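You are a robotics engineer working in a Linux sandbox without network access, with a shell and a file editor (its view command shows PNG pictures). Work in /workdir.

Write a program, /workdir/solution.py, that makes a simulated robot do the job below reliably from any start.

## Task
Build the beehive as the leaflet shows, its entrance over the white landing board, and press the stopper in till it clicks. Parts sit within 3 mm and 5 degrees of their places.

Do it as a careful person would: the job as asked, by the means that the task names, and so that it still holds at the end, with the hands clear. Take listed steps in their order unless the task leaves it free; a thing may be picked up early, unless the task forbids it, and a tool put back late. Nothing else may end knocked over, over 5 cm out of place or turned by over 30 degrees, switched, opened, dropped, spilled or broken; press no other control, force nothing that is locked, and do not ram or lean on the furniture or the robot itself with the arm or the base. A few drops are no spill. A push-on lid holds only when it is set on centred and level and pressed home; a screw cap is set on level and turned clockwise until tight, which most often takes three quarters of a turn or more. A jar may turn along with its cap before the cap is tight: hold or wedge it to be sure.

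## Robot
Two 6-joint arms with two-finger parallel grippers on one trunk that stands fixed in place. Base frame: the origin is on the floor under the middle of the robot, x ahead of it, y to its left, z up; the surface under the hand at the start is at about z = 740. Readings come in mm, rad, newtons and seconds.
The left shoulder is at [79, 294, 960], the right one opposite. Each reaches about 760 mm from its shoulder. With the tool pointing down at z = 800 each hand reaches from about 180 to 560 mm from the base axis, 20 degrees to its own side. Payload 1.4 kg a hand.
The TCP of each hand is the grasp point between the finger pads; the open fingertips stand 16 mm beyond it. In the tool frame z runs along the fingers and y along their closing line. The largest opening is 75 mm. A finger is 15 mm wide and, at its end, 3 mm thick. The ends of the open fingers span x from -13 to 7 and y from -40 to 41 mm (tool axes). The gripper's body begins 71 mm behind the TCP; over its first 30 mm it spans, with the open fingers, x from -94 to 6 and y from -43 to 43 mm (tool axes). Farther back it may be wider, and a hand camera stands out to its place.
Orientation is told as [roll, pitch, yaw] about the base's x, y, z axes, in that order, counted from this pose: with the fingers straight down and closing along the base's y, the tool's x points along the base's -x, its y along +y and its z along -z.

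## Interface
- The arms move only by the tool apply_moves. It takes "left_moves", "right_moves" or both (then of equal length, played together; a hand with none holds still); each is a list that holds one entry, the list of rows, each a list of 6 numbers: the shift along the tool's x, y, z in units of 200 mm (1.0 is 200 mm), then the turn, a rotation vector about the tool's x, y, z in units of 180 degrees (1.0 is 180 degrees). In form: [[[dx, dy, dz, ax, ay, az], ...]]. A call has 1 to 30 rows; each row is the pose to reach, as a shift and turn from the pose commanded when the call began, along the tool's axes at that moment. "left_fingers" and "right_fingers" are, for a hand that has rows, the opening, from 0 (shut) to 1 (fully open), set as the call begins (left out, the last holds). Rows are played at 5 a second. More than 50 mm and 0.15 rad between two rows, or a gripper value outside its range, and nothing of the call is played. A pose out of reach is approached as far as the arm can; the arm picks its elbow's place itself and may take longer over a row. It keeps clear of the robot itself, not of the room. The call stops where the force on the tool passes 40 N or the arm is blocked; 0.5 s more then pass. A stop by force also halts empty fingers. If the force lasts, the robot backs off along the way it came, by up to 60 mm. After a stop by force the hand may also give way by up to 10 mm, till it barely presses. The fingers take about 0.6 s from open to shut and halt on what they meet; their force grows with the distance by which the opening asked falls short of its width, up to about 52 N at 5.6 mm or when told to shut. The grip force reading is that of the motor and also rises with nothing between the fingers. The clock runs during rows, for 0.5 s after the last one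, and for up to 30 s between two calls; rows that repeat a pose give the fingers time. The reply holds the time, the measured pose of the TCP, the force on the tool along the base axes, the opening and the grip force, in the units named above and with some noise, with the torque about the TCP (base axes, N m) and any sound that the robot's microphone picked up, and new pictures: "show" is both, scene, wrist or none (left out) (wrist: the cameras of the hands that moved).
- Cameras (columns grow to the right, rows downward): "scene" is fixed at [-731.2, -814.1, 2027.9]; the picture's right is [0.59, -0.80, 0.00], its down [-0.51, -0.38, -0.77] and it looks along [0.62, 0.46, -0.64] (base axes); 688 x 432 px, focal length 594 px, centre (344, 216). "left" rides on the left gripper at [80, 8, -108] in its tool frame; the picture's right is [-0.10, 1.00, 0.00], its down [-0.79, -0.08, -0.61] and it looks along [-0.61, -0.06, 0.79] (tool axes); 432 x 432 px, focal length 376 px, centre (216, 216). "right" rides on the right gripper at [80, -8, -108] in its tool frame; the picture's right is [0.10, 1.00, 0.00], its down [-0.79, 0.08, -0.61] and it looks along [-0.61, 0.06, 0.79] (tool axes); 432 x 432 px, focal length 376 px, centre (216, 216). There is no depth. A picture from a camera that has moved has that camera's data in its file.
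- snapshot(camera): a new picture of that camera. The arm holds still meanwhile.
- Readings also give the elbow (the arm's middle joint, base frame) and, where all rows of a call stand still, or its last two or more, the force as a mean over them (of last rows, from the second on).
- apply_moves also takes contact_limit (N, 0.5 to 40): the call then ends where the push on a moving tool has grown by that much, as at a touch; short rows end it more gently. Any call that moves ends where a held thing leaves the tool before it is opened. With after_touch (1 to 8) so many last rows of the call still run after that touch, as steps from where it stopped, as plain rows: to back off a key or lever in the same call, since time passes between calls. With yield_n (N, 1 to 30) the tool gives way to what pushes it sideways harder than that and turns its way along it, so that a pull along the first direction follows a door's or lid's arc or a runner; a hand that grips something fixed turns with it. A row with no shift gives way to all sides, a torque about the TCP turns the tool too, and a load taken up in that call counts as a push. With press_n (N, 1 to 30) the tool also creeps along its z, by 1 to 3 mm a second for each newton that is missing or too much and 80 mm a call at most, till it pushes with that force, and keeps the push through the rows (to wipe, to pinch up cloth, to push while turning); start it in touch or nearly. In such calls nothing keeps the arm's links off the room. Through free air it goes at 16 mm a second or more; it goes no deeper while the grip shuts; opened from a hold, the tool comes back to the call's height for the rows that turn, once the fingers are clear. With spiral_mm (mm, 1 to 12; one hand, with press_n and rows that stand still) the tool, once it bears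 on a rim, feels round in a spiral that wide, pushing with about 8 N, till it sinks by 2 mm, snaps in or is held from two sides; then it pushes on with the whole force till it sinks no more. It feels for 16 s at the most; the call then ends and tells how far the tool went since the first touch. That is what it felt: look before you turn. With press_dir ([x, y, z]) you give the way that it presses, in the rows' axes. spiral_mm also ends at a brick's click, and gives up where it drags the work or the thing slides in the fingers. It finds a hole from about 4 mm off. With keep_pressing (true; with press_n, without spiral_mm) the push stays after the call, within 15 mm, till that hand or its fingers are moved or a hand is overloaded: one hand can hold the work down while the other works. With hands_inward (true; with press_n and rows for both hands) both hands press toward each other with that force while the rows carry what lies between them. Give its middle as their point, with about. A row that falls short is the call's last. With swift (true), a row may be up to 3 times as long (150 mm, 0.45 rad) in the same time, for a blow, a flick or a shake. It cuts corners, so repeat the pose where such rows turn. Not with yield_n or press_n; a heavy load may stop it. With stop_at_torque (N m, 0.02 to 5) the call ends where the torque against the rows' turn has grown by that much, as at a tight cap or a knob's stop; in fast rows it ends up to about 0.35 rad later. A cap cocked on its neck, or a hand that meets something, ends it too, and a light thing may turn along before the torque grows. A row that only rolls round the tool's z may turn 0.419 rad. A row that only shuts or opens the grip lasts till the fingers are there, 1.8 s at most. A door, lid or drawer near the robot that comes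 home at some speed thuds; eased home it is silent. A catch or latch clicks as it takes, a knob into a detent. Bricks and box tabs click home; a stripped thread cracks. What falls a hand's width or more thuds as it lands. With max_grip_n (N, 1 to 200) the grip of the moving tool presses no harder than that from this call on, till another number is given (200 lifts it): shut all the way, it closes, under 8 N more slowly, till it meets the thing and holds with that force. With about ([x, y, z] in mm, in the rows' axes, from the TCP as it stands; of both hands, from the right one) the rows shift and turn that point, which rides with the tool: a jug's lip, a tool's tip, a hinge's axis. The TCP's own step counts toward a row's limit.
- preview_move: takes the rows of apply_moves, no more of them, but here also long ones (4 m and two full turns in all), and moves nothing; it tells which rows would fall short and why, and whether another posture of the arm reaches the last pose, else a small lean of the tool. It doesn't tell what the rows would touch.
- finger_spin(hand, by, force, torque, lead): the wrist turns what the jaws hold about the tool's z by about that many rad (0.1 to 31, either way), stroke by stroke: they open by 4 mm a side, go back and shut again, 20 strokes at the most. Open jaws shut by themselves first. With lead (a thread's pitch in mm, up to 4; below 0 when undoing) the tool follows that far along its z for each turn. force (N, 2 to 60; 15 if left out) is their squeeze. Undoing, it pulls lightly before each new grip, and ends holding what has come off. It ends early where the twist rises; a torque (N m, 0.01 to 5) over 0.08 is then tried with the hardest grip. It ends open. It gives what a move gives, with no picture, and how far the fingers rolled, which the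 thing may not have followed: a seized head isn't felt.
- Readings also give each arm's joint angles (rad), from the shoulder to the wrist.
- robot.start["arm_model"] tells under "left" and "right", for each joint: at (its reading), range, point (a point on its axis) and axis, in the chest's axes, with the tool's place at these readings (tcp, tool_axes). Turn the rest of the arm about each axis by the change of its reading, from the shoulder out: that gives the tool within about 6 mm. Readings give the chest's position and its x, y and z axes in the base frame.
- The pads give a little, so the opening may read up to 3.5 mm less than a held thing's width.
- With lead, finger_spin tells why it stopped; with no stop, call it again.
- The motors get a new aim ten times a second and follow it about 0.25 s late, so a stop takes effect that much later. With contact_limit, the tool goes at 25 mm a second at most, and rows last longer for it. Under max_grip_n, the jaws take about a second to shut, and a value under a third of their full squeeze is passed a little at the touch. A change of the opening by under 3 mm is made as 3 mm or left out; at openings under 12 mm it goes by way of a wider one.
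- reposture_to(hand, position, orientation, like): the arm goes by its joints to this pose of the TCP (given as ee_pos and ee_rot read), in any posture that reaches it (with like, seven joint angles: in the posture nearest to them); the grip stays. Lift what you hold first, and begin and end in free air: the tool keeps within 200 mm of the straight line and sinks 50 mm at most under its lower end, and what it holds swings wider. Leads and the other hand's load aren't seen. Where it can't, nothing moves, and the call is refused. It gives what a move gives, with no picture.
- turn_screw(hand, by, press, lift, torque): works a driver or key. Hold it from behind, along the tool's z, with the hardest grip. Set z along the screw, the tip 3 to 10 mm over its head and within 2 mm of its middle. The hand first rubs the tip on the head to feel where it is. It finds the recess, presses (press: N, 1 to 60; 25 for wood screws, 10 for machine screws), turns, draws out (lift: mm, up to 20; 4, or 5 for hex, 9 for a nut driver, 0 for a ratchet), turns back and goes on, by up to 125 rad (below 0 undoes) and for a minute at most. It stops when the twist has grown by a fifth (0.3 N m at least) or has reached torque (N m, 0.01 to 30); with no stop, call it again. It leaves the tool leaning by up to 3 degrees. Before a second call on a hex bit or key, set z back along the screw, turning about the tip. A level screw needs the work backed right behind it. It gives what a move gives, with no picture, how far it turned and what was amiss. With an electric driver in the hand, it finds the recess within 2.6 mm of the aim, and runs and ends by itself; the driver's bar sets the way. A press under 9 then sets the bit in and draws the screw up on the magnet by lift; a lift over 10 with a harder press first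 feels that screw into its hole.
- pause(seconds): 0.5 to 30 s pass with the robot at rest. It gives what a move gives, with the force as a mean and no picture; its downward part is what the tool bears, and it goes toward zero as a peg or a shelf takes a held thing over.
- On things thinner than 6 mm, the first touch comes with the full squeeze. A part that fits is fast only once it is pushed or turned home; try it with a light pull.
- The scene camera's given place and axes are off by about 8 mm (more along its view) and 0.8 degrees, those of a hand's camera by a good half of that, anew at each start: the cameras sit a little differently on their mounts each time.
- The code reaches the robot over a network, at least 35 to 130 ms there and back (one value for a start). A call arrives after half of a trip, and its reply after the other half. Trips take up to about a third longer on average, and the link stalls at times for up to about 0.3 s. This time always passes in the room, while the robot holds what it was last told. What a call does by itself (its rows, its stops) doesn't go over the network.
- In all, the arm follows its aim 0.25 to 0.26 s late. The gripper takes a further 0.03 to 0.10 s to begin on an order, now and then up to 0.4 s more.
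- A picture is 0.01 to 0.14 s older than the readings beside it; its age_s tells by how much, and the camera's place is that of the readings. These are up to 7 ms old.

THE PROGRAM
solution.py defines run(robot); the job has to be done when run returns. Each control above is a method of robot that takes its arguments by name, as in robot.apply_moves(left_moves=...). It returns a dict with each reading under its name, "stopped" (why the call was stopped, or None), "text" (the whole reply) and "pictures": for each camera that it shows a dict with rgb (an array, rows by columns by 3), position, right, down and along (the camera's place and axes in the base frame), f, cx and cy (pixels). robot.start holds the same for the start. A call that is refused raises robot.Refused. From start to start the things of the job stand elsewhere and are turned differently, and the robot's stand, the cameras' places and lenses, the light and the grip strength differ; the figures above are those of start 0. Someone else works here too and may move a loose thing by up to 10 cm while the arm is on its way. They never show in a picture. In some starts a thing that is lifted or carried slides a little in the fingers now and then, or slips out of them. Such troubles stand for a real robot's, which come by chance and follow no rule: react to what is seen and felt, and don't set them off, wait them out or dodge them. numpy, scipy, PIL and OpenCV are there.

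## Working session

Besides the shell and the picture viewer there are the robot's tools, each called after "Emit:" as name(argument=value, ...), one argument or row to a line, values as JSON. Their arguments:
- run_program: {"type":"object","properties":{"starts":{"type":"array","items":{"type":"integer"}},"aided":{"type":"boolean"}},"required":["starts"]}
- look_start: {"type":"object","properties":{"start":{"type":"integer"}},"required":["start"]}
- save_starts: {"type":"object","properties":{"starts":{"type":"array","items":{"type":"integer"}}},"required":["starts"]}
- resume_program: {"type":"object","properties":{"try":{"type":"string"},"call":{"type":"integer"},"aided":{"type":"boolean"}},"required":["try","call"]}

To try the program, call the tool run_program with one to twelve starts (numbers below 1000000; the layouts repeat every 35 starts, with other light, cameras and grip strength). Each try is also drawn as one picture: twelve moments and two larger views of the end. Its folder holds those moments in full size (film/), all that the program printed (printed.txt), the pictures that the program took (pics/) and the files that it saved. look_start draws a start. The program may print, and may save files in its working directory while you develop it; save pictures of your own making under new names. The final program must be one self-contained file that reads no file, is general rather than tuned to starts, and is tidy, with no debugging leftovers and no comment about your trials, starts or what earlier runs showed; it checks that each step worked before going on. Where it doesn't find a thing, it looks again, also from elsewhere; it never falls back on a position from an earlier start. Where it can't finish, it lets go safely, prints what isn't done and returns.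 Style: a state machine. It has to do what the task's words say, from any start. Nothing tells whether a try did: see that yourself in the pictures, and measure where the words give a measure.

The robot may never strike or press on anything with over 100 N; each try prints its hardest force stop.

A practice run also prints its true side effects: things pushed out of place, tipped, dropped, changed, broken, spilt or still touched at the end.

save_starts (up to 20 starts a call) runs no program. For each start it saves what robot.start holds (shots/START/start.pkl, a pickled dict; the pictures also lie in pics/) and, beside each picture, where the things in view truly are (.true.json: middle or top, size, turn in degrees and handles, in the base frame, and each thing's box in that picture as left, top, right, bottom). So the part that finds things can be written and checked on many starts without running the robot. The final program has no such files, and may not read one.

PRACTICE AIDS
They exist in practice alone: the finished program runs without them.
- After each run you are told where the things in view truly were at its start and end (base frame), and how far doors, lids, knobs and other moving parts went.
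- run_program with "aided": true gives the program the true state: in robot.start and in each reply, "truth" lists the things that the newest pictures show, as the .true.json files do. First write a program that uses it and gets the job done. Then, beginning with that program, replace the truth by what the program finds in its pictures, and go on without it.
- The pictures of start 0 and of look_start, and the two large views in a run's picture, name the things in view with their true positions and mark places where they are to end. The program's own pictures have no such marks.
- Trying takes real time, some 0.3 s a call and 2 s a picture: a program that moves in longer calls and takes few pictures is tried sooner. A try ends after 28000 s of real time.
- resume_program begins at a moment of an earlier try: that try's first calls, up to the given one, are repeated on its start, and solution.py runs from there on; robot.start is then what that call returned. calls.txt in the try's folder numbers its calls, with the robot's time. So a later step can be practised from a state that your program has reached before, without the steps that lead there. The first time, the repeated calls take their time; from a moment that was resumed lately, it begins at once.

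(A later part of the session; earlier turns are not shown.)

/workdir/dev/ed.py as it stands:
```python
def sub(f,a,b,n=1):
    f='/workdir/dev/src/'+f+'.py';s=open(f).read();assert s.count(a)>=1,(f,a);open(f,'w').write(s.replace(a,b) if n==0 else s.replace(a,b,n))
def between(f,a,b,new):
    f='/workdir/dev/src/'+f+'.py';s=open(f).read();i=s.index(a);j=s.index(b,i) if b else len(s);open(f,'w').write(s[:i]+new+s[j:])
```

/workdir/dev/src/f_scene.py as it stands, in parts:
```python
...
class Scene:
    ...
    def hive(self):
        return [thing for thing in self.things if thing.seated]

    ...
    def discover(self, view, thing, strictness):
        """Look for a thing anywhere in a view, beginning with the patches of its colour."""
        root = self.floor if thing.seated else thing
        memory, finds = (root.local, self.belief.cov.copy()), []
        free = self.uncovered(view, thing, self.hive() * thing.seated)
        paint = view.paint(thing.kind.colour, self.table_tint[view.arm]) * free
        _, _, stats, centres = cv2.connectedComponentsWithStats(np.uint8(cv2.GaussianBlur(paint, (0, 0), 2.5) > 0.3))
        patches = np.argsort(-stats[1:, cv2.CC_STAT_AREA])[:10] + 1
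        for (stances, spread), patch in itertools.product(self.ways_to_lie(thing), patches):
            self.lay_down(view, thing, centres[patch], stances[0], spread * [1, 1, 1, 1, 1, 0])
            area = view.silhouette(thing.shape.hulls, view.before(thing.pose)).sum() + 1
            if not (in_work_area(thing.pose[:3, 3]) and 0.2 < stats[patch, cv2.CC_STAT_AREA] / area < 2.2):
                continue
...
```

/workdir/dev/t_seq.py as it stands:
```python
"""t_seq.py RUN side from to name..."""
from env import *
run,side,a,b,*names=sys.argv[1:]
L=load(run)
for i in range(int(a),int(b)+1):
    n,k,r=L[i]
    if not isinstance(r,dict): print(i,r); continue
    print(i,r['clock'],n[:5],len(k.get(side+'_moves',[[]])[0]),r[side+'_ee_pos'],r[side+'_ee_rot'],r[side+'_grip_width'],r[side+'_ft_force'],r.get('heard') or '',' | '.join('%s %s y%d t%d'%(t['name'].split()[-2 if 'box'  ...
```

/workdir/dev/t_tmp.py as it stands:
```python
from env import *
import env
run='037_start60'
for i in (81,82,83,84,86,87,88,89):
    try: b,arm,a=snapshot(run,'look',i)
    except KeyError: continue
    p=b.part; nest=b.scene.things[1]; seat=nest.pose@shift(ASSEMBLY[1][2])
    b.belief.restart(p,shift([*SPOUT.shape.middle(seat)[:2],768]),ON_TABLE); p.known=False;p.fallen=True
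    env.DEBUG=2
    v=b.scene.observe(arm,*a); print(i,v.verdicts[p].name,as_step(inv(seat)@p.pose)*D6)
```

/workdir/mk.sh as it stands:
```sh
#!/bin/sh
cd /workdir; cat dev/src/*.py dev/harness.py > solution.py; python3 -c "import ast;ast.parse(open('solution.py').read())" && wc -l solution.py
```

```bash
cd /workdir/dev; python3 - <<'E'
from ed import *
sub('f_scene',"self.hive() * thing.seated)","self.hive() * (thing.seated or thing.fallen))")
E
time python3 t_tmp.py 2>&1 | grep -E "spout|^8" | head -120
```

```text
     try entrance spout [333.  57. 740.] lean 0 q 0.00 n 0 share 0.00 agree 0.54 
     try entrance spout [331.  60. 740.] lean 0 q 0.00 n 0 share 0.00 agree 0.48 
     try entrance spout [345.  62. 740.] lean 0 q 0.00 n 0 share 0.00 agree 0.50 
     try entrance spout [333.  57. 740.] lean 0 q 0.00 n 0 share 0.00 agree 0.54 
     try entrance spout [335.  58. 740.] lean 0 q 0.00 n 0 share 0.00 agree 0.50 
     try entrance spout [345.  60. 740.] lean 0 q 0.00 n 0 share 0.00 agree 0.49 
     try entrance spout [454.  77. 740.] lean 0 q 0.00 n 0 share 0.00 agree 0.20 
     try entrance spout [456.  78. 740.] lean 0 q 0.00 n 0 share 0.00 agree 0.17 
     try entrance spout [456.  79. 740.] lean 0 q 0.00 n 0 share 0.00 agree 0.17 
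     try entrance spout [453.  77. 740.] lean 0 q 0.00 n 0 share 0.00 agree 0.21 
     try entrance spout [456.  72. 740.] lean 0 q 0.00 n 0 share 0.00 agree 0.14 
     try entrance spout [451.  77. 740.] lean 0 q 0.00 n 0 share 0.00 agree 0.21 
     try entrance spout [350.  54. 760.] lean 90 q 0.00 n 0 share 0.00 agree 0.51 
     try entrance spout [334.  46. 760.] lean 90 q 0.00 n 0 share 0.00 agree 0.49 
     try entrance spout [324.  62. 760.] lean 90 q 0.00 n 0 share 0.00 agree 0.53 
     try entrance spout [337.  49. 760.] lean 90 q 0.00 n 0 share 0.00 agree 0.51 
     try entrance spout [350.  62. 760.] lean 90 q 0.00 n 0 share 0.00 agree 0.53 
     try entrance spout [337.  75. 760.] lean 90 q 0.00 n 0 share 0.00 agree 0.51 
     try entrance spout [448.  85. 760.] lean 90 q 0.00 n 0 share 0.00 agree 0.16 
     try entrance spout [468.  68. 760.] lean 90 q 0.00 n 0 share 0.00 agree 0.16 
     try entrance spout [446.  84. 760.] lean 90 q 0.00 n 0 share 0.00 agree 0.16 
     try entrance spout [466.  67. 760.] lean 90 q 0.00 n 0 share 0.00 agree 0.16 
     try entrance spout [448.  89. 760.] lean 90 q 0.00 n 0 share 0.00 agree 0.18 
     try entrance spout [464.  69. 760.] lean 90 q 0.00 n 0 share 0.00 agree 0.18 
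     try entrance spout [320.  57. 768.] lean 0 q 0.75 n 76 share 0.80 agree 0.66 3
     try entrance spout [320.  55. 768.] lean 0 q 0.61 n 77 share 0.81 agree 0.64 3
     try entrance spout [321.  57. 768.] lean 0 q 0.62 n 68 share 0.81 agree 0.66 3
     try entrance spout [316.  61. 768.] lean 0 q 0.48 n 23 share 0.28 agree 0.52 3
     try entrance spout [319.  59. 768.] lean 0 q 0.40 n 32 share 0.35 agree 0.62 1
     try entrance spout [315.  61. 768.] lean 0 q 0.65 n 18 share 0.22 agree 0.49 3
     try entrance spout [321.  57. 768.] lean 0 q 0.60 n 65 share 0.79 agree 0.66 3
     try entrance spout [406.  50. 768.] lean 0 q 0.40 n 40 share 0.49 agree 0.16 21
     try entrance spout [406.  48. 768.] lean 0 q 0.51 n 44 share 0.46 agree 0.15 16
     try entrance spout [409.  40. 768.] lean 0 q 0.39 n 40 share 0.45 agree 0.07 21
     try entrance spout [417.  40. 768.] lean 0 q 0.29 n 51 share 0.58 agree 0.05 10
     try entrance spout [411.  41. 768.] lean 0 q 0.24 n 47 share 0.54 agree 0.09 3
     try entrance spout [414.  42. 768.] lean 0 q 0.25 n 52 share 0.59 agree 0.09 6
     try entrance spout [409.  43. 768.] lean 0 q 0.37 n 44 share 0.50 agree 0.13 7
     try entrance spout [300.  59. 788.] lean 90 q 0.45 n 73 share 0.83 agree 0.65 0
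     try entrance spout [325.  57. 788.] lean 90 q 0.41 n 55 share 0.62 agree 0.60 1
     try entrance spout [313.  74. 788.] lean 90 q 0.00 n 0 share 0.00 agree 0.58 
     try entrance spout [312.  48. 788.] lean 90 q 0.00 n 0 share 0.00 agree 0.58 
     try entrance spout [325.  60. 788.] lean 90 q 0.61 n 12 share 0.13 agree 0.59 1
     try entrance spout [299.  62. 788.] lean 90 q 0.00 n 0 share 0.00 agree 0.59 
     try entrance spout [326.  58. 788.] lean 90 q 0.48 n 86 share 0.97 agree 0.60 0
     try entrance spout [441.  48. 788.] lean 90 q 0.28 n 54 share 0.61 agree 0.08 14
     try entrance spout [416.  51. 788.] lean 90 q 0.28 n 54 share 0.61 agree 0.08 14
     try entrance spout [427.  31. 788.] lean 90 q 0.00 n 0 share 0.00 agree 0.12 
     try entrance spout [405.  45. 788.] lean 90 q 0.00 n 0 share 0.00 agree 0.12 
     try entrance spout [409.  28. 788.] lean 90 q 0.00 n 0 share 0.00 agree 0.12 
     try entrance spout [423.  50. 788.] lean 90 q 0.00 n 0 share 0.00 agree 0.12 
     try entrance spout [426.  52. 788.] lean 90 q 0.27 n 31 share 0.35 agree 0.08 1
81 SEEN [ 0.28 -4.66 -5.7   8.38  8.26 -2.21]
     try entrance spout [333.  59. 740.] lean 0 q 0.00 n 0 share 0.00 agree 0.53 
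     try entrance spout [335.  58. 740.] lean 0 q 0.00 n 0 share 0.00 agree 0.54 
     try entrance spout [336.  61. 740.] lean 0 q 0.00 n 0 share 0.00 agree 0.60 
     try entrance spout [336.  60. 740.] lean 0 q 0.00 n 0 share 0.00 agree 0.60 
     try entrance spout [336.  58. 740.] lean 0 q 0.00 n 0 share 0.00 agree 0.57 
     try entrance spout [326.  62. 740.] lean 0 q 0.00 n 0 share 0.00 agree 0.48 
     try entrance spout [430.  64. 740.] lean 0 q 0.00 n 0 share 0.00 agree 0.33 
     try entrance spout [428.  64. 740.] lean 0 q 0.00 n 0 share 0.00 agree 0.36 
     try entrance spout [428.  66. 740.] lean 0 q 0.00 n 0 share 0.00 agree 0.32 
     try entrance spout [427.  67. 740.] lean 0 q 0.00 n 0 share 0.00 agree 0.33 
     try entrance spout [440. -15. 740.] lean 0 q 0.00 n 0 share 0.00 agree -0.19 
     try entrance spout [440.  -9. 740.] lean 0 q 0.00 n 0 share 0.00 agree -0.02 
     try entrance spout [434. -24. 740.] lean 0 q 0.00 n 0 share 0.00 agree -0.16 
     try entrance spout [427. -18. 740.] lean 0 q 0.00 n 0 share 0.00 agree -0.10 
     try entrance spout [437. -25. 740.] lean 0 q 0.00 n 0 share 0.00 agree -0.16 
     try entrance spout [426. -20. 740.] lean 0 q 0.00 n 0 share 0.00 agree -0.12 
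     try entrance spout [345.  63. 760.] lean 90 q 0.00 n 0 share 0.00 agree 0.63 
     try entrance spout [321.  54. 760.] lean 90 q 0.00 n 0 share 0.00 agree 0.62 
     try entrance spout [321.  54. 760.] lean 90 q 0.00 n 0 share 0.00 agree 0.63 
     try entrance spout [337.  47. 760.] lean 90 q 0.00 n 0 share 0.00 agree 0.62 
     try entrance spout [329.  71. 760.] lean 90 q 0.00 n 0 share 0.00 agree 0.62 
     try entrance spout [345.  63. 760.] lean 90 q 0.00 n 0 share 0.00 agree 0.63 
     try entrance spout [423.  65. 760.] lean 90 q 0.36 n 21 share 0.24 agree 0.28 0
     try entrance spout [449.  66. 760.] lean 90 q 0.36 n 21 share 0.24 agree 0.28 0
     try entrance spout [434.  60. 760.] lean 90 q 0.30 n 26 share 0.30 agree 0.33 0
     try entrance spout [417.  81. 760.] lean 90 q 0.29 n 26 share 0.30 agree 0.33 0
     try entrance spout [414.  71. 760.] lean 90 q 0.22 n 26 share 0.30 agree 0.30 0
     try entrance spout [434.  54. 760.] lean 90 q 0.23 n 26 share 0.30 agree 0.30 0
     try entrance spout [446.  -6. 760.] lean 90 q 0.00 n 0 share 0.00 agree 0.02 
     try entrance spout [420. -10. 760.] lean 90 q 0.00 n 0 share 0.00 agree 0.02 
     try entrance spout [419. -17. 760.] lean 90 q 0.00 n 0 share 0.00 agree -0.12 
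     try entrance spout [445. -17. 760.] lean 90 q 0.00 n 0 share 0.00 agree -0.12 
     try entrance spout [434. -30. 760.] lean 90 q 0.00 n 0 share 0.00 agree -0.13 
     try entrance spout [434.  -4. 760.] lean 90 q 0.00 n 0 share 0.00 agree -0.13 
     try entrance spout [319.  59. 768.] lean 0 q 0.87 n 78 share 0.81 agree 0.64 6
     try entrance spout [319.  59. 768.] lean 0 q 0.87 n 78 share 0.81 agree 0.64 6
     try entrance spout [319.  59. 768.] lean 0 q 0.86 n 78 share 0.80 agree 0.63 6
     try entrance spout [319.  59. 768.] lean 0 q 0.87 n 78 share 0.80 agree 0.63 6
     try entrance spout [319.  55. 768.] lean 0 q 0.35 n 17 share 0.18 agree 0.59 3
     try entrance spout [319.  59. 768.] lean 0 q 0.86 n 78 share 0.81 agree 0.64 6
     try entrance spout [317.  59. 768.] lean 0 q 0.62 n 79 share 0.83 agree 0.60 3
     try entrance spout [396.  60. 768.] lean 0 q 0.26 n 49 share 0.56 agree 0.37 2
     try entrance spout [396.  63. 768.] lean 0 q 0.25 n 50 share 0.57 agree 0.34 2
     try entrance spout [397.  61. 768.] lean 0 q 0.26 n 47 share 0.53 agree 0.35 3
     try entrance spout [395.  61. 768.] lean 0 q 0.21 n 49 share 0.56 agree 0.36 3
     try entrance spout [397.  65. 768.] lean 0 q 0.24 n 57 share 0.66 agree 0.33 1
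     try entrance spout [405.  -8. 768.] lean 0 q 0.00 n 0 share 0.00 agree -0.17 
     try entrance spout [405.  -8. 768.] lean 0 q 0.00 n 0 share 0.00 agree -0.17 
     try entrance spout [402. -17. 768.] lean 0 q 0.00 n 0 share 0.00 agree -0.14 
     try entrance spout [405. -17. 768.] lean 0 q 0.00 n 0 share 0.00 agree -0.15 
     try entrance spout [406. -18. 768.] lean 0 q 0.00 n 0 share 0.00 agree -0.16 
     try entrance spout [409. -18. 768.] lean 0 q 0.00 n 0 share 0.00 agree -0.17 
     try entrance spout [408. -18. 768.] lean 0 q 0.00 n 0 share 0.00 agree -0.14 
     try entrance spout [301.  64. 788.] lean 90 q 0.39 n 61 share 0.69 agree 0.64 1
     try entrance spout [322.  56. 788.] lean 90 q 0.00 n 0 share 0.00 agree 0.60 
     try entrance spout [297.  61. 788.] lean 90 q 0.44 n 83 share 0.94 agree 0.65 0
     try entrance spout [322.  55. 788.] lean 90 q 0.44 n 83 share 0.94 agree 0.65 0
     try entrance spout [324.  53. 788.] lean 90 q 0.00 n 0 share 0.00 agree 0.68 
     try entrance spout [300.  62. 788.] lean 90 q 0.00 n 0 share 0.00 agree 0.68 
     try entrance spout [308.  46. 788.] lean 90 q 0.00 n 0 share 0.00 agree 0.67 
     try entrance spout [418.  65. 788.] lean 90 q 0.27 n 63 share 0.71 agree 0.26 2
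     try entrance spout [405.  52. 788.] lean 90 q 0.26 n 63 share 0.71 agree 0.26 2
     try entrance spout [392.  66. 788.] lean 90 q 0.27 n 60 share 0.67 agree 0.26 3
     try entrance spout [418.  65. 788.] lean 90 q 0.28 n 60 share 0.67 agree 0.26 3
     try entrance spout [405.  52. 788.] lean 90 q 0.28 n 59 share 0.66 agree 0.26 3
     try entrance spout [405.  78. 788.] lean 90 q 0.27 n 60 share 0.67 agree 0.26 3
     try entrance spout [392.  66. 788.] lean 90 q 0.25 n 59 share 0.75 agree 0.27 3
real	0m38.477s
user	0m39.586s
sys	0m0.095s
```

```bash
cd /workdir/dev; time python3 t_tmp.py 2>&1 | grep -E "^8"; cat t_drops.py | head -30; ls ../runs | awk -F_ '{print $1}' | uniq -c | tail -30
```

```text
81 SEEN [ 0.28 -4.66 -5.7   8.38  8.26 -2.21]
82 SEEN [-2.74 -5.79 -4.38  8.69 13.91  1.57]
83 SEEN [-1.87 -8.57  5.41 12.2   5.28  0.81]
84 SEEN [-2.66 -5.68 -5.21  8.88  9.83  1.76]
86 SEEN [-4.45 -7.42 -7.83  4.3  12.95  4.67]
89 SEEN [ 13.15   0.22 -11.59  11.66   9.8   -1.12]
from env import *
import re
for d in sorted(glob.glob(f'/workdir/runs/{sys.argv[1]}_*')):
    run=d.split('/')[-1];L=load(run);txt=open(d+'/out.txt').read();o=[]
    for m in re.finditer(r'INJECT drop (\w+) (\[.*?\])\nLOST #(\d+)',txt):
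        name,i=m[1],int(m[3]);p=np.array(m[2][1:-1].split(),float);seen=None
        for j in range(i+2,min(i+25,len(L))):
            ts=[t for t in L[j][2].get('truth') or [] if name in t['name'] and 'holder' not in t['name']] if isinstance(L[j][2],dict) else []
            if ts and not seen:
                t=min(ts,key=lambda t:norm(np.subtract(t['centre'][:2],p[:2])));seen=(round(norm(np.subtract(t['centre'][:2],p[:2]))),int(t['centre'][2]),t['tilt'])
        o.append(f'{name} h{p[2]-740:.0f} {seen}')
    print(run,'; '.join(o),'| FIND',txt.count('\nFIND'),'PARK',txt.count('\nPARK'),'TOW',txt.count('\nTOW'),'LOST',txt.count('\nLOST'))
      8 009
      1 010
      8 011
      1 012
      1 013
      2 014
      4 015
      1 016
     12 017
      1 018
      8 019
     12 020
     12 021
      1 022
      1 023
      1 024
      1 025
      1 026
      1 027
      1 028
      1 029
      1 030
      1 031
      8 032
      1 033
     12 034
      8 035
      8 036
      8 037
      4 038
real	0m40.208s
user	0m41.337s
sys	0m0.106s
```

```bash
cd /workdir; echo "half short" > dev/inject.txt; ./mk.sh; cat dev/t_spout.py
```

```text
2356 solution.py
from env import *
import re
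for d in sorted(sum([glob.glob('/workdir/runs/%s*/log.pkl'%a) for a in sys.argv[1:]],[])):
    run=d.split('/')[-2]; out=open(d.replace('log.pkl','out.txt')).read()
    L=pickle.load(open(d,'rb')); seq=[]; nest=None
    for i,(n,k,r) in enumerate(L):
        if not isinstance(r,dict): continue
        T={t['name']:t for t in r.get('truth') or []}
        nest=T.get('yellow nest box',nest); fl=T.get('hive floor')
        if 'entrance spout' in T and 'yellow nest box' in T and r['pictures']:
            s=T['entrance spout']; rel=turn(Z,-rad(nest['yaw']))[:3,:3]@(np.array(s['centre'])-nest['centre'])
            if 66<-rel[1]<82 and abs(rel[0])<4 and abs(rel[2]+6)<4 and r['left_finger_force']+r['right_finger_force']>=0:
                e=(round(-rel[1]-71),s['tilt'])
                if not seq or seq[-1][1]!=e: seq.append((i,e))
    blk=out.split('entrance spout is in')[0].split('nest box is in')[-1]
    print(run,'press',blk.count('PRESS'),' '.join('%d:%d/%d'%(i,*e) for i,e in seq))
```

Emit:
run_program(
  starts=[7,16,19,60,2,11,28,31],
  aided=true,
)

```text
start 7: the program ran to its end; ended at 145 s after 56 calls; force stops 0; side effects: none; picture: runs/039_start7/film.png
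truly, at the start (base frame, mm): hive floor middle [359.0, 60.0, 759.0], turned -80.0 degrees; yellow nest box middle [231.0, 260.0, 770.0], turned -86.0 degrees; entrance spout middle [307.0, -179.0, 753.0], turned -6.0 degrees; brood divider middle [225.0, -306.0, 752.0], turned 164.0 degrees; green brood box middle [442.0, 288.0, 770.0], turned -104.0 degrees; blue honey box middle [443.0, 513.0, 763.0], turned 7.0 degrees; feeder cup middle [326.0, -99.0, 753.0], turned 82.0 degrees; feeder cup middle [521.0, -402.0, 753.0], turned -29.0 degrees; red hive roof middle [474.0, -135.0, 758.0], turned -92.0 degrees; vent stopper middle [321.0, -401.0, 753.0], turned 93.0 degrees; stopper holder middle [370.0, -345.0, 748.0], turned -90.0 degrees; leaflet middle [682.0, 139.0, 873.0], turned -85.0 degrees
truly, at the end (base frame, mm): hive floor middle [359.0, 60.0, 759.0], turned -80.0 degrees; yellow nest box middle [374.0, 63.0, 798.0], turned -80.0 degrees; entrance spout middle [300.0, 50.0, 791.0], turned -80.0 degrees; brood divider middle [225.0, -306.0, 752.0], turned 164.0 degrees; green brood box middle [442.0, 288.0, 770.0], turned -104.0 degrees; blue honey box middle [443.0, 513.0, 763.0], turned 7.0 degrees; feeder cup middle [326.0, -99.0, 753.0], turned 82.0 degrees; feeder cup middle [521.0, -402.0, 753.0], turned -29.0 degrees; red hive roof middle [474.0, -135.0, 758.0], turned -92.0 degrees; vent stopper middle [321.0, -401.0, 753.0], turned 93.0 degrees; leaflet middle [682.0, 139.0, 873.0], turned -85.0 degrees; stopper holder middle [370.0, -345.0, 748.0], turned -90.0 degrees
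<run_path>.SystemExit_
real 224 cpu 28 sim 144.6 calls 57 pics 32

start 16: the program ran to its end; ended at 204 s after 81 calls; force stops 0; side effects: none; picture: runs/039_start16/film.png
truly, at the start (base frame, mm): hive floor middle [340.0, 120.0, 759.0], turned -90.0 degrees; yellow nest box middle [242.0, 315.0, 770.0], turned -73.0 degrees; entrance spout middle [293.0, -2.0, 753.0], turned -168.0 degrees; brood divider middle [243.0, -217.0, 752.0], turned -23.0 degrees; green brood box middle [487.0, 345.0, 770.0], turned 15.0 degrees; blue honey box middle [390.0, 578.0, 763.0], turned -24.0 degrees; feeder cup middle [203.0, -88.0, 753.0], turned 12.0 degrees; feeder cup middle [487.0, -237.0, 753.0], turned -138.0 degrees; red hive roof middle [491.0, -73.0, 758.0], turned -94.0 degrees; vent stopper middle [662.0, -171.0, 753.0], turned -3.0 degrees; stopper holder middle [370.0, -295.0, 748.0], turned -90.0 degrees; leaflet middle [698.0, 108.0, 873.0], turned -88.0 degrees
truly, at the end (base frame, mm): hive floor middle [340.0, 120.0, 759.0], turned -90.0 degrees; yellow nest box middle [355.0, 120.0, 798.0], turned -90.0 degrees; entrance spout middle [278.0, 120.0, 791.0], turned -90.0 degrees; brood divider middle [243.0, -217.0, 752.0], turned -23.0 degrees; green brood box middle [487.0, 345.0, 770.0], turned 15.0 degrees; blue honey box middle [390.0, 578.0, 763.0], turned -24.0 degrees; feeder cup middle [203.0, -88.0, 753.0], turned 12.0 degrees; feeder cup middle [487.0, -237.0, 753.0], turned -138.0 degrees; red hive roof middle [491.0, -73.0, 758.0], turned -94.0 degrees; vent stopper middle [662.0, -171.0, 753.0], turned -3.0 degrees; stopper holder middle [370.0, -295.0, 748.0], turned -90.0 degrees; leaflet middle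 [698.0, 108.0, 873.0], turned -88.0 degrees
<run_path>.SystemExit_
real 343 cpu 43 sim 204.4 calls 82 pics 46

start 19: the program ran to its end; ended at 215 s after 92 calls; force stops 0; side effects: none; picture: runs/039_start19/film.png
truly, at the start (base frame, mm): hive floor middle [371.0, 63.0, 759.0], turned 98.0 degrees; yellow nest box middle [289.0, 287.0, 770.0], turned -102.0 degrees; entrance spout middle [318.0, -98.0, 753.0], turned 74.0 degrees; brood divider middle [263.0, -254.0, 752.0], turned 4.0 degrees; green brood box middle [465.0, 270.0, 770.0], turned -90.0 degrees; blue honey box middle [327.0, 523.0, 763.0], turned 83.0 degrees; feeder cup middle [617.0, -280.0, 753.0], turned 68.0 degrees; feeder cup middle [220.0, -136.0, 753.0], turned 53.0 degrees; red hive roof middle [443.0, -163.0, 758.0], turned -93.0 degrees; stopper holder middle [370.0, -345.0, 748.0], turned -90.0 degrees; leaflet middle [670.0, 81.0, 873.0], turned -95.0 degrees
truly, at the end (base frame, mm): hive floor middle [371.0, 63.0, 759.0], turned 98.0 degrees; yellow nest box middle [356.0, 61.0, 798.0], turned 98.0 degrees; entrance spout middle [426.0, 71.0, 791.0], turned 98.0 degrees; brood divider middle [263.0, -254.0, 752.0], turned 4.0 degrees; green brood box middle [465.0, 270.0, 770.0], turned -90.0 degrees; blue honey box middle [327.0, 523.0, 763.0], turned 83.0 degrees; feeder cup middle [617.0, -280.0, 753.0], turned 68.0 degrees; red hive roof middle [443.0, -163.0, 758.0], turned -93.0 degrees; vent stopper middle [432.0, -440.0, 753.0], turned 42.0 degrees; leaflet middle [670.0, 81.0, 873.0], turned -95.0 degrees; stopper holder middle [370.0, -345.0, 748.0], turned -90.0 degrees
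<run_path>.SystemExit_
real 361 cpu 33 sim 215.0 calls 93 pics 54

start 60: the program ran to its end; ended at 266 s after 106 calls; force stops 0; side effects: none; picture: runs/039_start60/film.png
truly, at the start (base frame, mm): hive floor middle [377.0, 63.0, 759.0], turned -90.0 degrees; yellow nest box middle [297.0, 280.0, 770.0], turned -77.0 degrees; entrance spout middle [684.0, -237.0, 753.0], turned 152.0 degrees; brood divider middle [314.0, -266.0, 752.0], turned 73.0 degrees; green brood box middle [474.0, 336.0, 770.0], turned -93.0 degrees; blue honey box middle [468.0, 558.0, 763.0], turned 39.0 degrees; feeder cup middle [546.0, -15.0, 753.0], turned -121.0 degrees; feeder cup middle [578.0, -326.0, 753.0], turned 20.0 degrees; red hive roof middle [495.0, -189.0, 758.0], turned -93.0 degrees; vent stopper middle [484.0, -368.0, 753.0], turned -158.0 degrees; stopper holder middle [420.0, -345.0, 748.0], turned -90.0 degrees; leaflet middle [718.0, 97.0, 873.0], turned -88.0 degrees
truly, at the end (base frame, mm): hive floor middle [378.0, 62.0, 759.0], turned -90.0 degrees; yellow nest box middle [393.0, 62.0, 798.0], turned -90.0 degrees; entrance spout middle [322.0, 62.0, 791.0], turned -90.0 degrees; brood divider middle [314.0, -266.0, 752.0], turned 73.0 degrees; green brood box middle [474.0, 336.0, 770.0], turned -93.0 degrees; blue honey box middle [468.0, 558.0, 763.0], turned 39.0 degrees; feeder cup middle [546.0, -15.0, 753.0], turned -121.0 degrees; red hive roof middle [495.0, -189.0, 758.0], turned -93.0 degrees; vent stopper middle [484.0, -368.0, 753.0], turned -158.0 degrees; leaflet middle [718.0, 97.0, 873.0], turned -88.0 degrees; stopper holder middle [420.0, -345.0, 748.0], turned -90.0 degrees
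<run_path>.SystemExit_
real 443 cpu 51 sim 266.4 calls 107 pics 65

start 2: the program ran to its end; ended at 191 s after 80 calls; force stops 0; side effects: none; picture: runs/039_start2/film.png
truly, at the start (base frame, mm): hive floor middle [339.0, 110.0, 759.0], turned -17.0 degrees; yellow nest box middle [300.0, 320.0, 770.0], turned -93.0 degrees; entrance spout middle [360.0, -183.0, 753.0], turned -169.0 degrees; brood divider middle [716.0, -188.0, 752.0], turned 3.0 degrees; green brood box middle [524.0, 357.0, 770.0], turned 99.0 degrees; blue honey box middle [586.0, 593.0, 763.0], turned 29.0 degrees; feeder cup middle [358.0, -314.0, 753.0], turned -19.0 degrees; feeder cup middle [490.0, -180.0, 753.0], turned 9.0 degrees; red hive roof middle [559.0, -8.0, 758.0], turned -77.0 degrees; vent stopper middle [337.0, -85.0, 753.0], turned 0.0 degrees; stopper holder middle [470.0, -295.0, 748.0], turned -90.0 degrees
truly, at the end (base frame, mm): hive floor middle [340.0, 111.0, 759.0], turned -17.0 degrees; yellow nest box middle [344.0, 125.0, 798.0], turned -17.0 degrees; entrance spout middle [323.0, 57.0, 791.0], turned -17.0 degrees; brood divider middle [716.0, -188.0, 752.0], turned 3.0 degrees; green brood box middle [524.0, 357.0, 770.0], turned 99.0 degrees; blue honey box middle [586.0, 593.0, 763.0], turned 29.0 degrees; feeder cup middle [358.0, -314.0, 753.0], turned -19.0 degrees; feeder cup middle [490.0, -180.0, 753.0], turned 9.0 degrees; red hive roof middle [559.0, -8.0, 758.0], turned -77.0 degrees; vent stopper middle [337.0, -85.0, 753.0], turned 0.0 degrees; stopper holder middle [470.0, -295.0, 748.0], turned -90.0 degrees
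<run_path>.SystemExit_
real 306 cpu 30 sim 191.4 calls 81 pics 48

start 11: the program ran to its end; ended at 255 s after 105 calls; force stops 0; side effects: none; picture: runs/039_start11/film.png
truly, at the start (base frame, mm): hive floor middle [367.0, 124.0, 759.0], turned -84.0 degrees; yellow nest box middle [232.0, 322.0, 770.0], turned 94.0 degrees; entrance spout middle [223.0, -250.0, 753.0], turned 23.0 degrees; brood divider middle [222.0, -80.0, 752.0], turned 87.0 degrees; green brood box middle [452.0, 347.0, 770.0], turned -84.0 degrees; blue honey box middle [265.0, 581.0, 763.0], turned -134.0 degrees; feeder cup middle [557.0, -281.0, 753.0], turned 65.0 degrees; feeder cup middle [300.0, -403.0, 753.0], turned 104.0 degrees; red hive roof middle [452.0, -126.0, 758.0], turned -101.0 degrees; vent stopper middle [635.0, -284.0, 753.0], turned 174.0 degrees; stopper holder middle [370.0, -295.0, 748.0], turned -90.0 degrees; leaflet middle [684.0, 162.0, 873.0], turned -90.0 degrees
truly, at the end (base frame, mm): hive floor middle [367.0, 124.0, 759.0], turned -84.0 degrees; yellow nest box middle [383.0, 126.0, 798.0], turned -84.0 degrees; entrance spout middle [312.0, 118.0, 791.0], turned -84.0 degrees; brood divider middle [222.0, -80.0, 752.0], turned 87.0 degrees; green brood box middle [452.0, 347.0, 770.0], turned -84.0 degrees; blue honey box middle [265.0, 581.0, 763.0], turned -134.0 degrees; feeder cup middle [557.0, -281.0, 753.0], turned 65.0 degrees; feeder cup middle [300.0, -403.0, 753.0], turned 104.0 degrees; red hive roof middle [452.0, -126.0, 758.0], turned -101.0 degrees; vent stopper middle [635.0, -284.0, 753.0], turned 174.0 degrees; stopper holder middle [370.0, -295.0, 748.0], turned -90.0 degrees; leaflet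 middle [684.0, 162.0, 873.0], turned -90.0 degrees
<run_path>.SystemExit_
real 422 cpu 39 sim 254.7 calls 106 pics 57

start 28: the program ran to its end; ended at 193 s after 74 calls; force stops 0; side effects: none; picture: runs/039_start28/film.png
truly, at the start (base frame, mm): hive floor middle [276.0, 97.0, 759.0], turned -180.0 degrees; yellow nest box middle [339.0, 334.0, 770.0], turned 73.0 degrees; entrance spout middle [233.0, -233.0, 753.0], turned -69.0 degrees; brood divider middle [294.0, -103.0, 752.0], turned 112.0 degrees; green brood box middle [519.0, 321.0, 770.0], turned -87.0 degrees; blue honey box middle [371.0, 542.0, 763.0], turned 12.0 degrees; feeder cup middle [630.0, -304.0, 753.0], turned 174.0 degrees; red hive roof middle [510.0, -83.0, 758.0], turned -90.0 degrees; vent stopper middle [456.0, 66.0, 753.0], turned 178.0 degrees; stopper holder middle [420.0, -295.0, 748.0], turned -90.0 degrees; leaflet middle [725.0, 96.0, 873.0], turned -95.0 degrees
truly, at the end (base frame, mm): hive floor middle [276.0, 97.0, 759.0], turned -180.0 degrees; yellow nest box middle [276.0, 82.0, 798.0], turned 180.0 degrees; entrance spout middle [277.0, 158.0, 791.0], turned 180.0 degrees; brood divider middle [294.0, -103.0, 752.0], turned 112.0 degrees; green brood box middle [519.0, 321.0, 770.0], turned -87.0 degrees; blue honey box middle [371.0, 542.0, 763.0], turned 12.0 degrees; feeder cup middle [630.0, -304.0, 753.0], turned 174.0 degrees; feeder cup middle [463.0, -371.0, 753.0], turned 79.0 degrees; red hive roof middle [510.0, -83.0, 758.0], turned -90.0 degrees; vent stopper middle [456.0, 66.0, 753.0], turned 178.0 degrees; stopper holder middle [420.0, -295.0, 748.0], turned -90.0 degrees
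<run_path>.SystemExit_
real 312 cpu 34 sim 193.0 calls 75 pics 42

start 31: the program ran to its end; ended at 256 s after 104 calls; force stops 0; side effects: none; picture: runs/039_start31/film.png
truly, at the start (base frame, mm): hive floor middle [453.0, 71.0, 759.0], turned -96.0 degrees; yellow nest box middle [360.0, 308.0, 770.0], turned -98.0 degrees; entrance spout middle [379.0, -388.0, 753.0], turned 100.0 degrees; brood divider middle [353.0, -242.0, 752.0], turned -27.0 degrees; green brood box middle [569.0, 297.0, 770.0], turned -89.0 degrees; blue honey box middle [499.0, 523.0, 763.0], turned 119.0 degrees; feeder cup middle [487.0, -445.0, 753.0], turned -129.0 degrees; feeder cup middle [541.0, -304.0, 753.0], turned 25.0 degrees; red hive roof middle [533.0, -137.0, 758.0], turned -101.0 degrees; vent stopper middle [580.0, -403.0, 753.0], turned 28.0 degrees; stopper holder middle [470.0, -345.0, 748.0], turned -90.0 degrees
truly, at the end (base frame, mm): hive floor middle [483.0, 67.0, 759.0], turned -96.0 degrees; yellow nest box middle [499.0, 65.0, 798.0], turned -96.0 degrees; entrance spout middle [427.0, 73.0, 791.0], turned -97.0 degrees; brood divider middle [353.0, -242.0, 752.0], turned -27.0 degrees; green brood box middle [569.0, 297.0, 770.0], turned -89.0 degrees; blue honey box middle [499.0, 523.0, 763.0], turned 119.0 degrees; feeder cup middle [487.0, -445.0, 753.0], turned -129.0 degrees; feeder cup middle [541.0, -304.0, 753.0], turned 25.0 degrees; red hive roof middle [533.0, -137.0, 758.0], turned -101.0 degrees; vent stopper middle [580.0, -403.0, 753.0], turned 28.0 degrees; stopper holder middle [470.0, -345.0, 748.0], turned -90.0 degrees; leaflet middle [773.0, 10.0, 873.0], turned -93.0 degrees
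<run_path>.SystemExit_
real 432 cpu 43 sim 255.5 calls 105 pics 56
```

```bash
cd /workdir/dev; python3 t_spout.py 039; for s in 7 16 28 31; do echo == $s; sed -n '/INJECT half/,$p' ../runs/039_start$s/out.txt | grep -v "^  File\|^    \|Traceback" | cut -c1-170; done
```

```text
039_start11 press 1 77:9/8 93:0/4 100:-1/2 101:-1/1 102:0/1 105:0/3
039_start16 press 0 64:1/0 65:2/0 66:2/1 69:2/4 80:6/5
039_start19 press 1 71:6/5 82:0/3 89:0/1 92:0/3
039_start2 press 1 50:7/6 57:6/3 58:6/2 62:6/6 80:0/3
039_start28 press 0 73:5/5
039_start31 press 1 73:7/6 83:-1/5 85:-1/10 86:-1/11 87:-1/12 91:1/16 101:0/1 104:1/3
039_start60 press 1 78:9/7 85:7/3 86:8/1 87:8/0 90:9/7 106:0/5
039_start7 press 0 56:4/5
== 7
INJECT half [ 2.3 -4.9 -0.5  0.3 -0.1 -0.4] | true [-0.  -4.1 -0.7] yaw 0 tilt 2
RELEASE #53 t=140 
CHECK #56 t=145 
  check ['S'] [ 0.7  0.9  0.1 -0.2 -0.8  0.6] | true [-0.  -4.1  0. ] yaw 0 tilt 5
145 s: the entrance spout is in its place.
<run_path>.SystemExit_
real 224 cpu 28 sim 144.6 calls 57 pics 32
== 16
INJECT half [ 0.3 -6.5 -0.5  0.2  0.1 -0.1] | true [-0.  -5.  -0.7] yaw 0 tilt 1
RELEASE #77 t=198 
CHECK #80 t=203 
  check ['A', 'S'] [ 0.2 -1.1  0.   0.1 -1.7  0.5] | true [-0.  -6.   0.2] yaw 0 tilt 5
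204 s: the entrance spout is in its place.
<run_path>.SystemExit_
real 343 cpu 43 sim 204.4 calls 82 pics 46
== 28
INJECT half [ 0.2 -4.8  0.1  0.3 -0.2  0.1] | true [-1.  -5.  -0.7] yaw 0 tilt 1
RELEASE #70 t=186 
CHECK #73 t=191 
  check ['G', 'S'] [-0.3 -0.5 -0.1  0.   1.4 -1.1] | true [-1.  -5.   0.1] yaw 0 tilt 5
193 s: the entrance spout is in its place.
<run_path>.SystemExit_
real 312 cpu 34 sim 193.0 calls 75 pics 42
== 31
INJECT half [-0.6 -7.7 -0.  -0.   0.2  0. ] | true [ 0.2 -7.4 -0.7] yaw 0 tilt 1
RELEASE #70 t=170 
CHECK #73 t=175 
  check ['A', 'A', 'G', 'G'] [ 0.  0. -0. -0. -0.  0.] | true [-0.9 -6.5  0.2] yaw 0 tilt 6
LOST #76 t=181 
CHOOSE #78 t=184 
PRESS #78 t=184 
  pusher right tilt 0
   ELSEWHERE call 88 hive floor [483.0, 67.0, 759.0] -96.0 0 was [[453.0, 71.0, 759.0]]
   ELSEWHERE call 88 entrance spout [428.0, 72.0, 791.0] -96.0 14 was [[399.0, 77.0, 792.0]]
  press 4.5 [ 14.3 -18.   -2.4   0.   -0.4   0.4] [0.3, 8.9, 0.5]
CHECK #91 t=226 
  check ['A', 'S'] [ 0.9 -0.5 -0.2  0.2 -3.5  1.5] | true [ 0.6 -1.3 -0.1] yaw 0 tilt 16
SQUARE #92 t=229 
INSERT #100 t=248 
  mouth [-0.9 -0.3 -2.1  3.6 -0.7  0.4] | true [-0.5 -0.4 -1.7] yaw -2 tilt 4
  home [-1.  -0.9 -0.4 -1.5  1.   0.1] | true [ 0.5 -0.3 -0.7] yaw -2 tilt 1
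RELEASE #101 t=251 
CHECK #104 t=256 
  check ['S'] [-0.8 -0.  -0.1 -0.1  1.7 -1.3] | true [-0.4 -1.5 -0.1] yaw -1 tilt 3
256 s: the entrance spout is in its place.
<run_path>.SystemExit_
real 432 cpu 43 sim 255.5 calls 105 pics 56
```

```bash
cd /workdir/dev; cat t_look.py; python3 t_seq.py 039_start31 right 76 92 spout floor 2>&1 | cut -c1-200; python3 t_look.py 039_start7 56 -z 2 | tail -5
```

```text
"""t_look.py RUN call... [-z zoom] [-c x,y,size] [-d]: replay looks and draw"""
from env import *
import env,argparse
p=argparse.ArgumentParser();p.add_argument('run');p.add_argument('calls',type=int,nargs='+');p.add_argument('-z',type=float,default=1.4);p.add_argument('-c',default='0,0,432');p.add_argument('-d',action='store_true');p.add_argument('-n',type=int,default=3);p.add_argument('-r',action='store_true')
A=p.parse_args();x,y,w=map(int,A.c.split(','));ims=[];labs=[];env.DEBUG=2*A.d
for i in A.calls:
    i=max(j for k,j in rundata(A.run)[1] if k=='look' and j<=i)
    b,arm,a=snapshot(A.run,'look',i);v=View(arm);ver=b.scene.observe(arm,*a).verdicts;b.scene.mask_hands(v)
    print(i,{t.kind.name.split()[-2 if 'box' in t.kind.name else -1]:s.name for t,s in ver.items() if s.name!='HIDDEN'})
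    im=draw(v,[] if A.r else [(t.shape,v.before(t.pose)) for t in b.scene.known()],z=A.z,mask=not A.r);z=A.z
    ims.append(im[int(y*z):int(y*z)+int(w*z),int(x*z):int(x*z)+int(w*z)]);labs.append(str(i))
mont(ims,min(A.n,len(ims)),'m',labs)
76 180.9 apply 0 [226.9, -431.2, 989.9] [-0.016, 0.018, -0.007] 35.4 [-0.5, -0.4, 0.3]  floor [454, 71, 759] y-96 t0 | spout [391, 78, 791] y-96 t6
77 182.9 apply 0 [226.9, -431.2, 990.0] [-0.016, 0.018, -0.007] 35.4 [0.3, -1.7, -1.1]  floor [454, 71, 759] y-96 t0 | spout [391, 78, 791] y-96 t6
78 184.4 apply 0 [226.9, -431.2, 990.0] [-0.016, 0.018, -0.007] 35.4 [-0.3, 0.4, -0.4]  floor [454, 71, 759] y-96 t0 | spout [391, 78, 791] y-96 t6
79 192.3 apply 0 [226.9, -431.2, 990.1] [-0.016, 0.018, -0.007] 35.4 [0.2, -0.5, 0.6]  floor [454, 71, 759] y-96 t0 | spout [391, 78, 791] y-96 t6
80 193.1 apply 0 [226.9, -431.2, 990.1] [-0.016, 0.018, -0.007] 35.4 [-0.3, 0.0, 0.1]  floor [454, 71, 759] y-96 t0 | spout [391, 78, 791] y-96 t6
81 198.4 apply 23 [351.9, 82.9, 836.4] [-0.007, -0.012, 2.057] 0.0 [-7.4, -13.4, -0.6]  floor [454, 71, 759] y-96 t0 | spout [391, 78, 791] y-96 t6
82 203.7 apply 4 [369.3, 85.0, 816.1] [-0.009, -0.021, 2.053] 0.0 [-9.9, -12.3, 0.8]  floor [454, 71, 759] y-96 t0 | spout [395, 77, 791] y-99 t6
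83 206.1 apply 9 [369.4, 80.2, 809.8] [0.002, -0.012, 2.051] 0.0 [-3.7, -3.8, -0.9]  floor [454, 71, 759] y-96 t0 | spout [398, 77, 791] y-96 t5
84 211.2 apply 3 [373.6, 80.6, 813.7] [0.012, -0.007, 2.051] 0.0 [-8.3, -7.7, -0.7]  floor [454, 71, 759] y-96 t0 | spout [399, 77, 792] y-96 t7
85 213.6 apply 9 [373.4, 82.1, 813.4] [0.016, -0.016, 2.053] 0.0 [5.1, 9.0, 1.9]  floor [454, 71, 759] y-96 t0 | spout [399, 77, 791] y-96 t10
86 216.0 apply 9 [373.7, 82.5, 813.9] [0.012, -0.02, 2.049] 0.0 [4.6, 9.4, 2.6]  floor [454, 71, 759] y-96 t0 | spout [399, 77, 791] y-96 t11
87 218.4 apply 9 [374.0, 82.5, 814.0] [0.012, -0.021, 2.051] 0.0 [-6.0, -5.5, -0.7]  floor [454, 71, 759] y-96 t0 | spout [399, 77, 792] y-96 t12
88 220.4 apply 7 [405.4, 77.1, 815.4] [-0.004, -0.018, 2.044] 0.0 [0.3, 8.9, 0.5]  floor [483, 67, 759] y-96 t0 | spout [428, 72, 791] y-96 t14
89 222.6 apply 8 [404.2, 77.7, 817.4] [0.002, -0.021, 2.05] 0.0 [-7.5, -6.7, 1.3]  floor [483, 67, 759] y-96 t0 | spout [427, 72, 793] y-96 t15
90 224.4 apply 6 [380.8, 80.2, 812.0] [-0.031, 0.0, 2.048] 0.0 [5.5, 9.3, -1.0]  floor [483, 67, 759] y-96 t0 | spout [427, 72, 791] y-96 t16
91 226.1 apply 5 [390.1, 81.4, 873.1] [-0.084, 0.006, 2.042] 0.0 [4.0, 5.7, 2.5]  floor [483, 67, 759] y-96 t0 | spout [427, 72, 791] y-96 t16
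92 229.4 apply 12 [394.6, 52.5, 877.0] [-0.007, -0.199, 0.733] 75.0 [-1.1, 0.0, -0.9]  floor [483, 67, 759] y-96 t0 | spout [427, 72, 791] y-96 t16
56 {'nest': 'SEEN', 'floor': 'SEEN', 'spout': 'SEEN'}
```

View /workdir/pics/m.png

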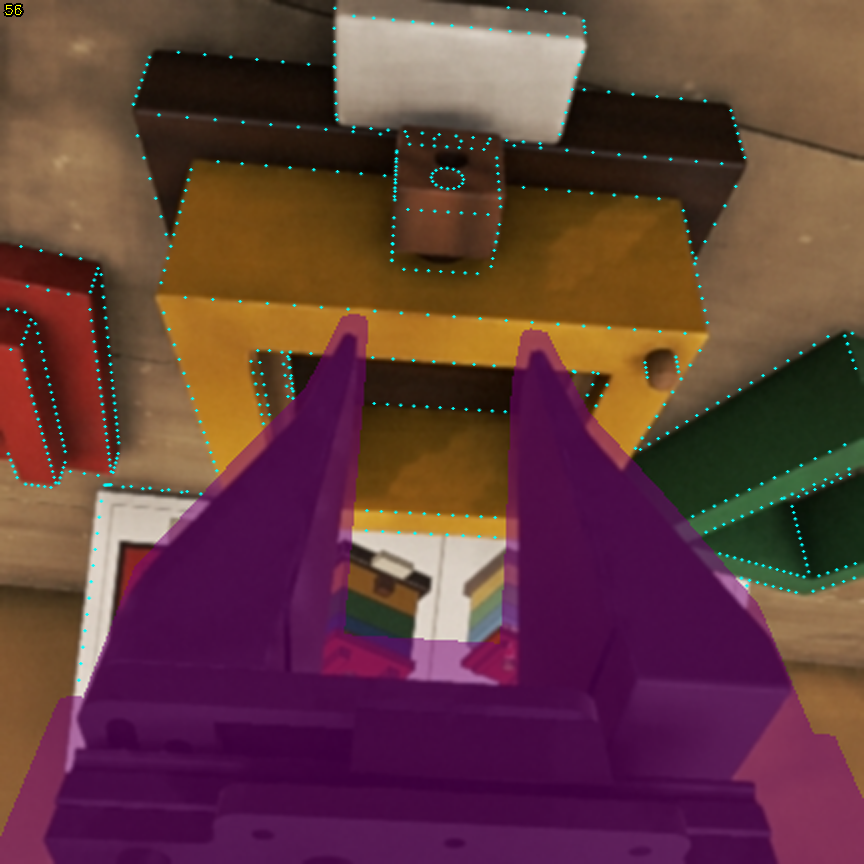

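```bash
cd /workdir/dev; for s in 60 2 11 19; do echo == $s; sed -n '/INJECT half/,$p' ../runs/039_start$s/out.txt | grep -v "^  File\|^    \|Traceback\|System\|^real" | cut -c1-170; done
```

```text
== 60
INJECT half [ 0.9 -7.5  0.1 -0.1 -0.  -0. ] | true [ 0.  -8.  -0.7] yaw 0 tilt 1
RELEASE #75 t=194 
CHECK #78 t=199 
  check ['S'] [ 0.8 -2.2  0.   0.  -2.3  0.7] | true [ 0.  -9.1 -0.7] yaw 0 tilt 7
SQUARE #78 t=199 
INSERT #84 t=209 
  mouth [ 0.7 -2.2 -1.6  3.5 -0.5  0. ] | true [ 0.  -9.  -2.7] yaw 0 tilt 7
  home [ 0.4 -5.4 -3.3  1.1  0.6  0.5] | true [ 0.  -7.  -0.7] yaw 0 tilt 3
  home [ 0.2 -7.3 -1.8 -0.1 -0.1  0.6] | true [ 1.  -8.   0.3] yaw 0 tilt 1
  home [ 0.3 -8.2 -1.1 -1.6 -0.5  0.6] | true [ 1.  -8.  -0.7] yaw 0 tilt 0
RELEASE #87 t=218 
CHECK #90 t=223 
  check ['A', 'A', 'G', 'G'] [-0.  0.  0. -0. -0. -0.] | true [ 1.  -9.1 -0.7] yaw 0 tilt 7
LOST #93 t=229 
CHOOSE #95 t=233 
PRESS #95 t=233 
  pusher right tilt 8
  press 4.5 [  4.6 -13.3  -6.    2.   -0.1   0.3] [-2.7, 2.5, 1.6]
CHECK #106 t=266 
  check ['S'] [ 0.4 -0.3 -0.1  0.1 -3.6  1.5] | true [ 0.  -0.  -0.2] yaw 0 tilt 5
266 s: the entrance spout is in its place.
== 2
INJECT half [-0.7 -6.9 -0.4  0.2  0.1 -0.2] | true [-0.3 -6.5 -0.7] yaw -1 tilt 1
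RELEASE #47 t=119 
CHECK #50 t=124 
  check ['S'] [ 0.2 -1.6 -0.   0.  -1.7  0.4] | true [-0.  -7.4  0.2] yaw -1 tilt 6
SQUARE #50 t=124 
INSERT #56 t=135 
  mouth [ 1.1 -1.7 -1.6  3.6 -0.2 -0.2] | true [-0.  -7.4 -1.7] yaw -1 tilt 6
  home [-0.2 -6.7 -0.4 -0.   0.  -0.3] | true [-0.6 -5.5 -0.7] yaw -1 tilt 3
  home [-0.5 -7.5  0.  -1.2  0.2 -0.5] | true [-0.6 -5.5 -0.7] yaw -2 tilt 2
  home [-0.7 -7.8  0.4 -1.4  0.3 -0.6] | true [-0.3 -6.5 -0.7] yaw -2 tilt 2
RELEASE #59 t=143 
CHECK #62 t=149 
  check ['A', 'A', 'G', 'G'] [ 0. -0. -0. -0. -0.  0.] | true [-0.3 -6.5  0.2] yaw -1 tilt 6
LOST #65 t=155 
CHOOSE #67 t=159 
PRESS #67 t=159 
  pusher left tilt 0
  press 4.5 [ 7.7  6.7 -1.5 -0.8  1.1  0. ] [-1.6, -2.8, 1.0]
CHECK #80 t=191 
  check ['S'] [-0.8  0.5 -0.1  0.1 -0.1 -0.6] | true [-0.2 -0.2 -0.2] yaw 0 tilt 3
168 s: the entrance spout is in its place.
== 11
INJECT half [-1.9 -8.8 -0.8 -0.5  0.4  0.1] | true [-0.3 -8.4 -0.7] yaw 0 tilt 1
RELEASE #74 t=190 
CHECK #77 t=195 
  check ['G', 'A', 'G', 'G'] [ 0. -0. -0. -0. -0.  0.] | true [-0.4 -9.5 -0.6] yaw 0 tilt 8
LOST #80 t=201 
CHOOSE #82 t=204 
PRESS #82 t=204 
  pusher left tilt 8
  press 4.5 [ 6.9 10.8 -4.4 -1.   1.1 -0. ] [-3.7, 0.4, 1.4]
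CHECK #93 t=229 
  check ['S'] [-0.1 -0.1 -0.   0.2 -0.8 -1.2] | true [-0.5 -0.4 -0.2] yaw 0 tilt 4
SQUARE #93 t=229 
INSERT #99 t=242 
  mouth [ 0.1 -0.  -1.1  3.5 -0.  -0.1] | true [ 0.6  0.5 -0.7] yaw 0 tilt 1
  home [-0.6 -1.2  0.3 -2.9  0.5  0. ] | true [ 0.6  0.5 -0.7] yaw 0 tilt 2
  home [-0.2 -1.3  0.1 -1.4 -0.1  0.1] | true [ 0.6  0.5 -0.7] yaw 0 tilt 1
  home [-0.6 -1.6 -0.3 -1.4 -0.1  0.2] | true [-0.5 -0.3 -0.7] yaw 0 tilt 1
RELEASE #102 t=250 
CHECK #105 t=255 
  check ['S'] [-0.7 -0.1  0.1 -0.3  0.7  0.5] | true [ 0.5 -0.5 -0.2] yaw 0 tilt 3
255 s: the entrance spout is in its place.
== 19
INJECT half [-0.6 -4.4 -2.2  0.6  0.3 -0.2] | true [-0.4 -3.7 -0.7] yaw 0 tilt 1
RELEASE #68 t=171 
CHECK #71 t=176 
  check ['S'] [ 0.1 -5.5  0.1  0.  -1.8  0.1] | true [-0.7 -5.7  0.1] yaw -1 tilt 5
PRESS #71 t=176 
  pusher left tilt 7
  press 4.5 [10.4  1.1 -1.  -0.1  1.4  0.1] [2.5, 0.7, -0.8]
CHECK #82 t=197 
  check ['S'] [-0.6  0.1  0.  -0.   1.4 -0.7] | true [-0.8  0.4 -0.2] yaw 0 tilt 3
SQUARE #82 t=197 
INSERT #88 t=208 
  mouth [-0.4  0.  -1.5  3.4  0.2 -0.1] | true [ 0.2  0.3 -0.7] yaw 0 tilt 3
  home [-0.1  2.2 -0.3  0.8  0.4 -0.1] | true [ 0.2  0.3 -0.7] yaw 0 tilt 1
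RELEASE #89 t=210 
CHECK #92 t=215 
  check ['S'] [ 0.1 -0.2  0.  -0.   0.8  0.3] | true [ 0.2  0.3 -0.2] yaw 0 tilt 3
215 s: the entrance spout is in its place.
```

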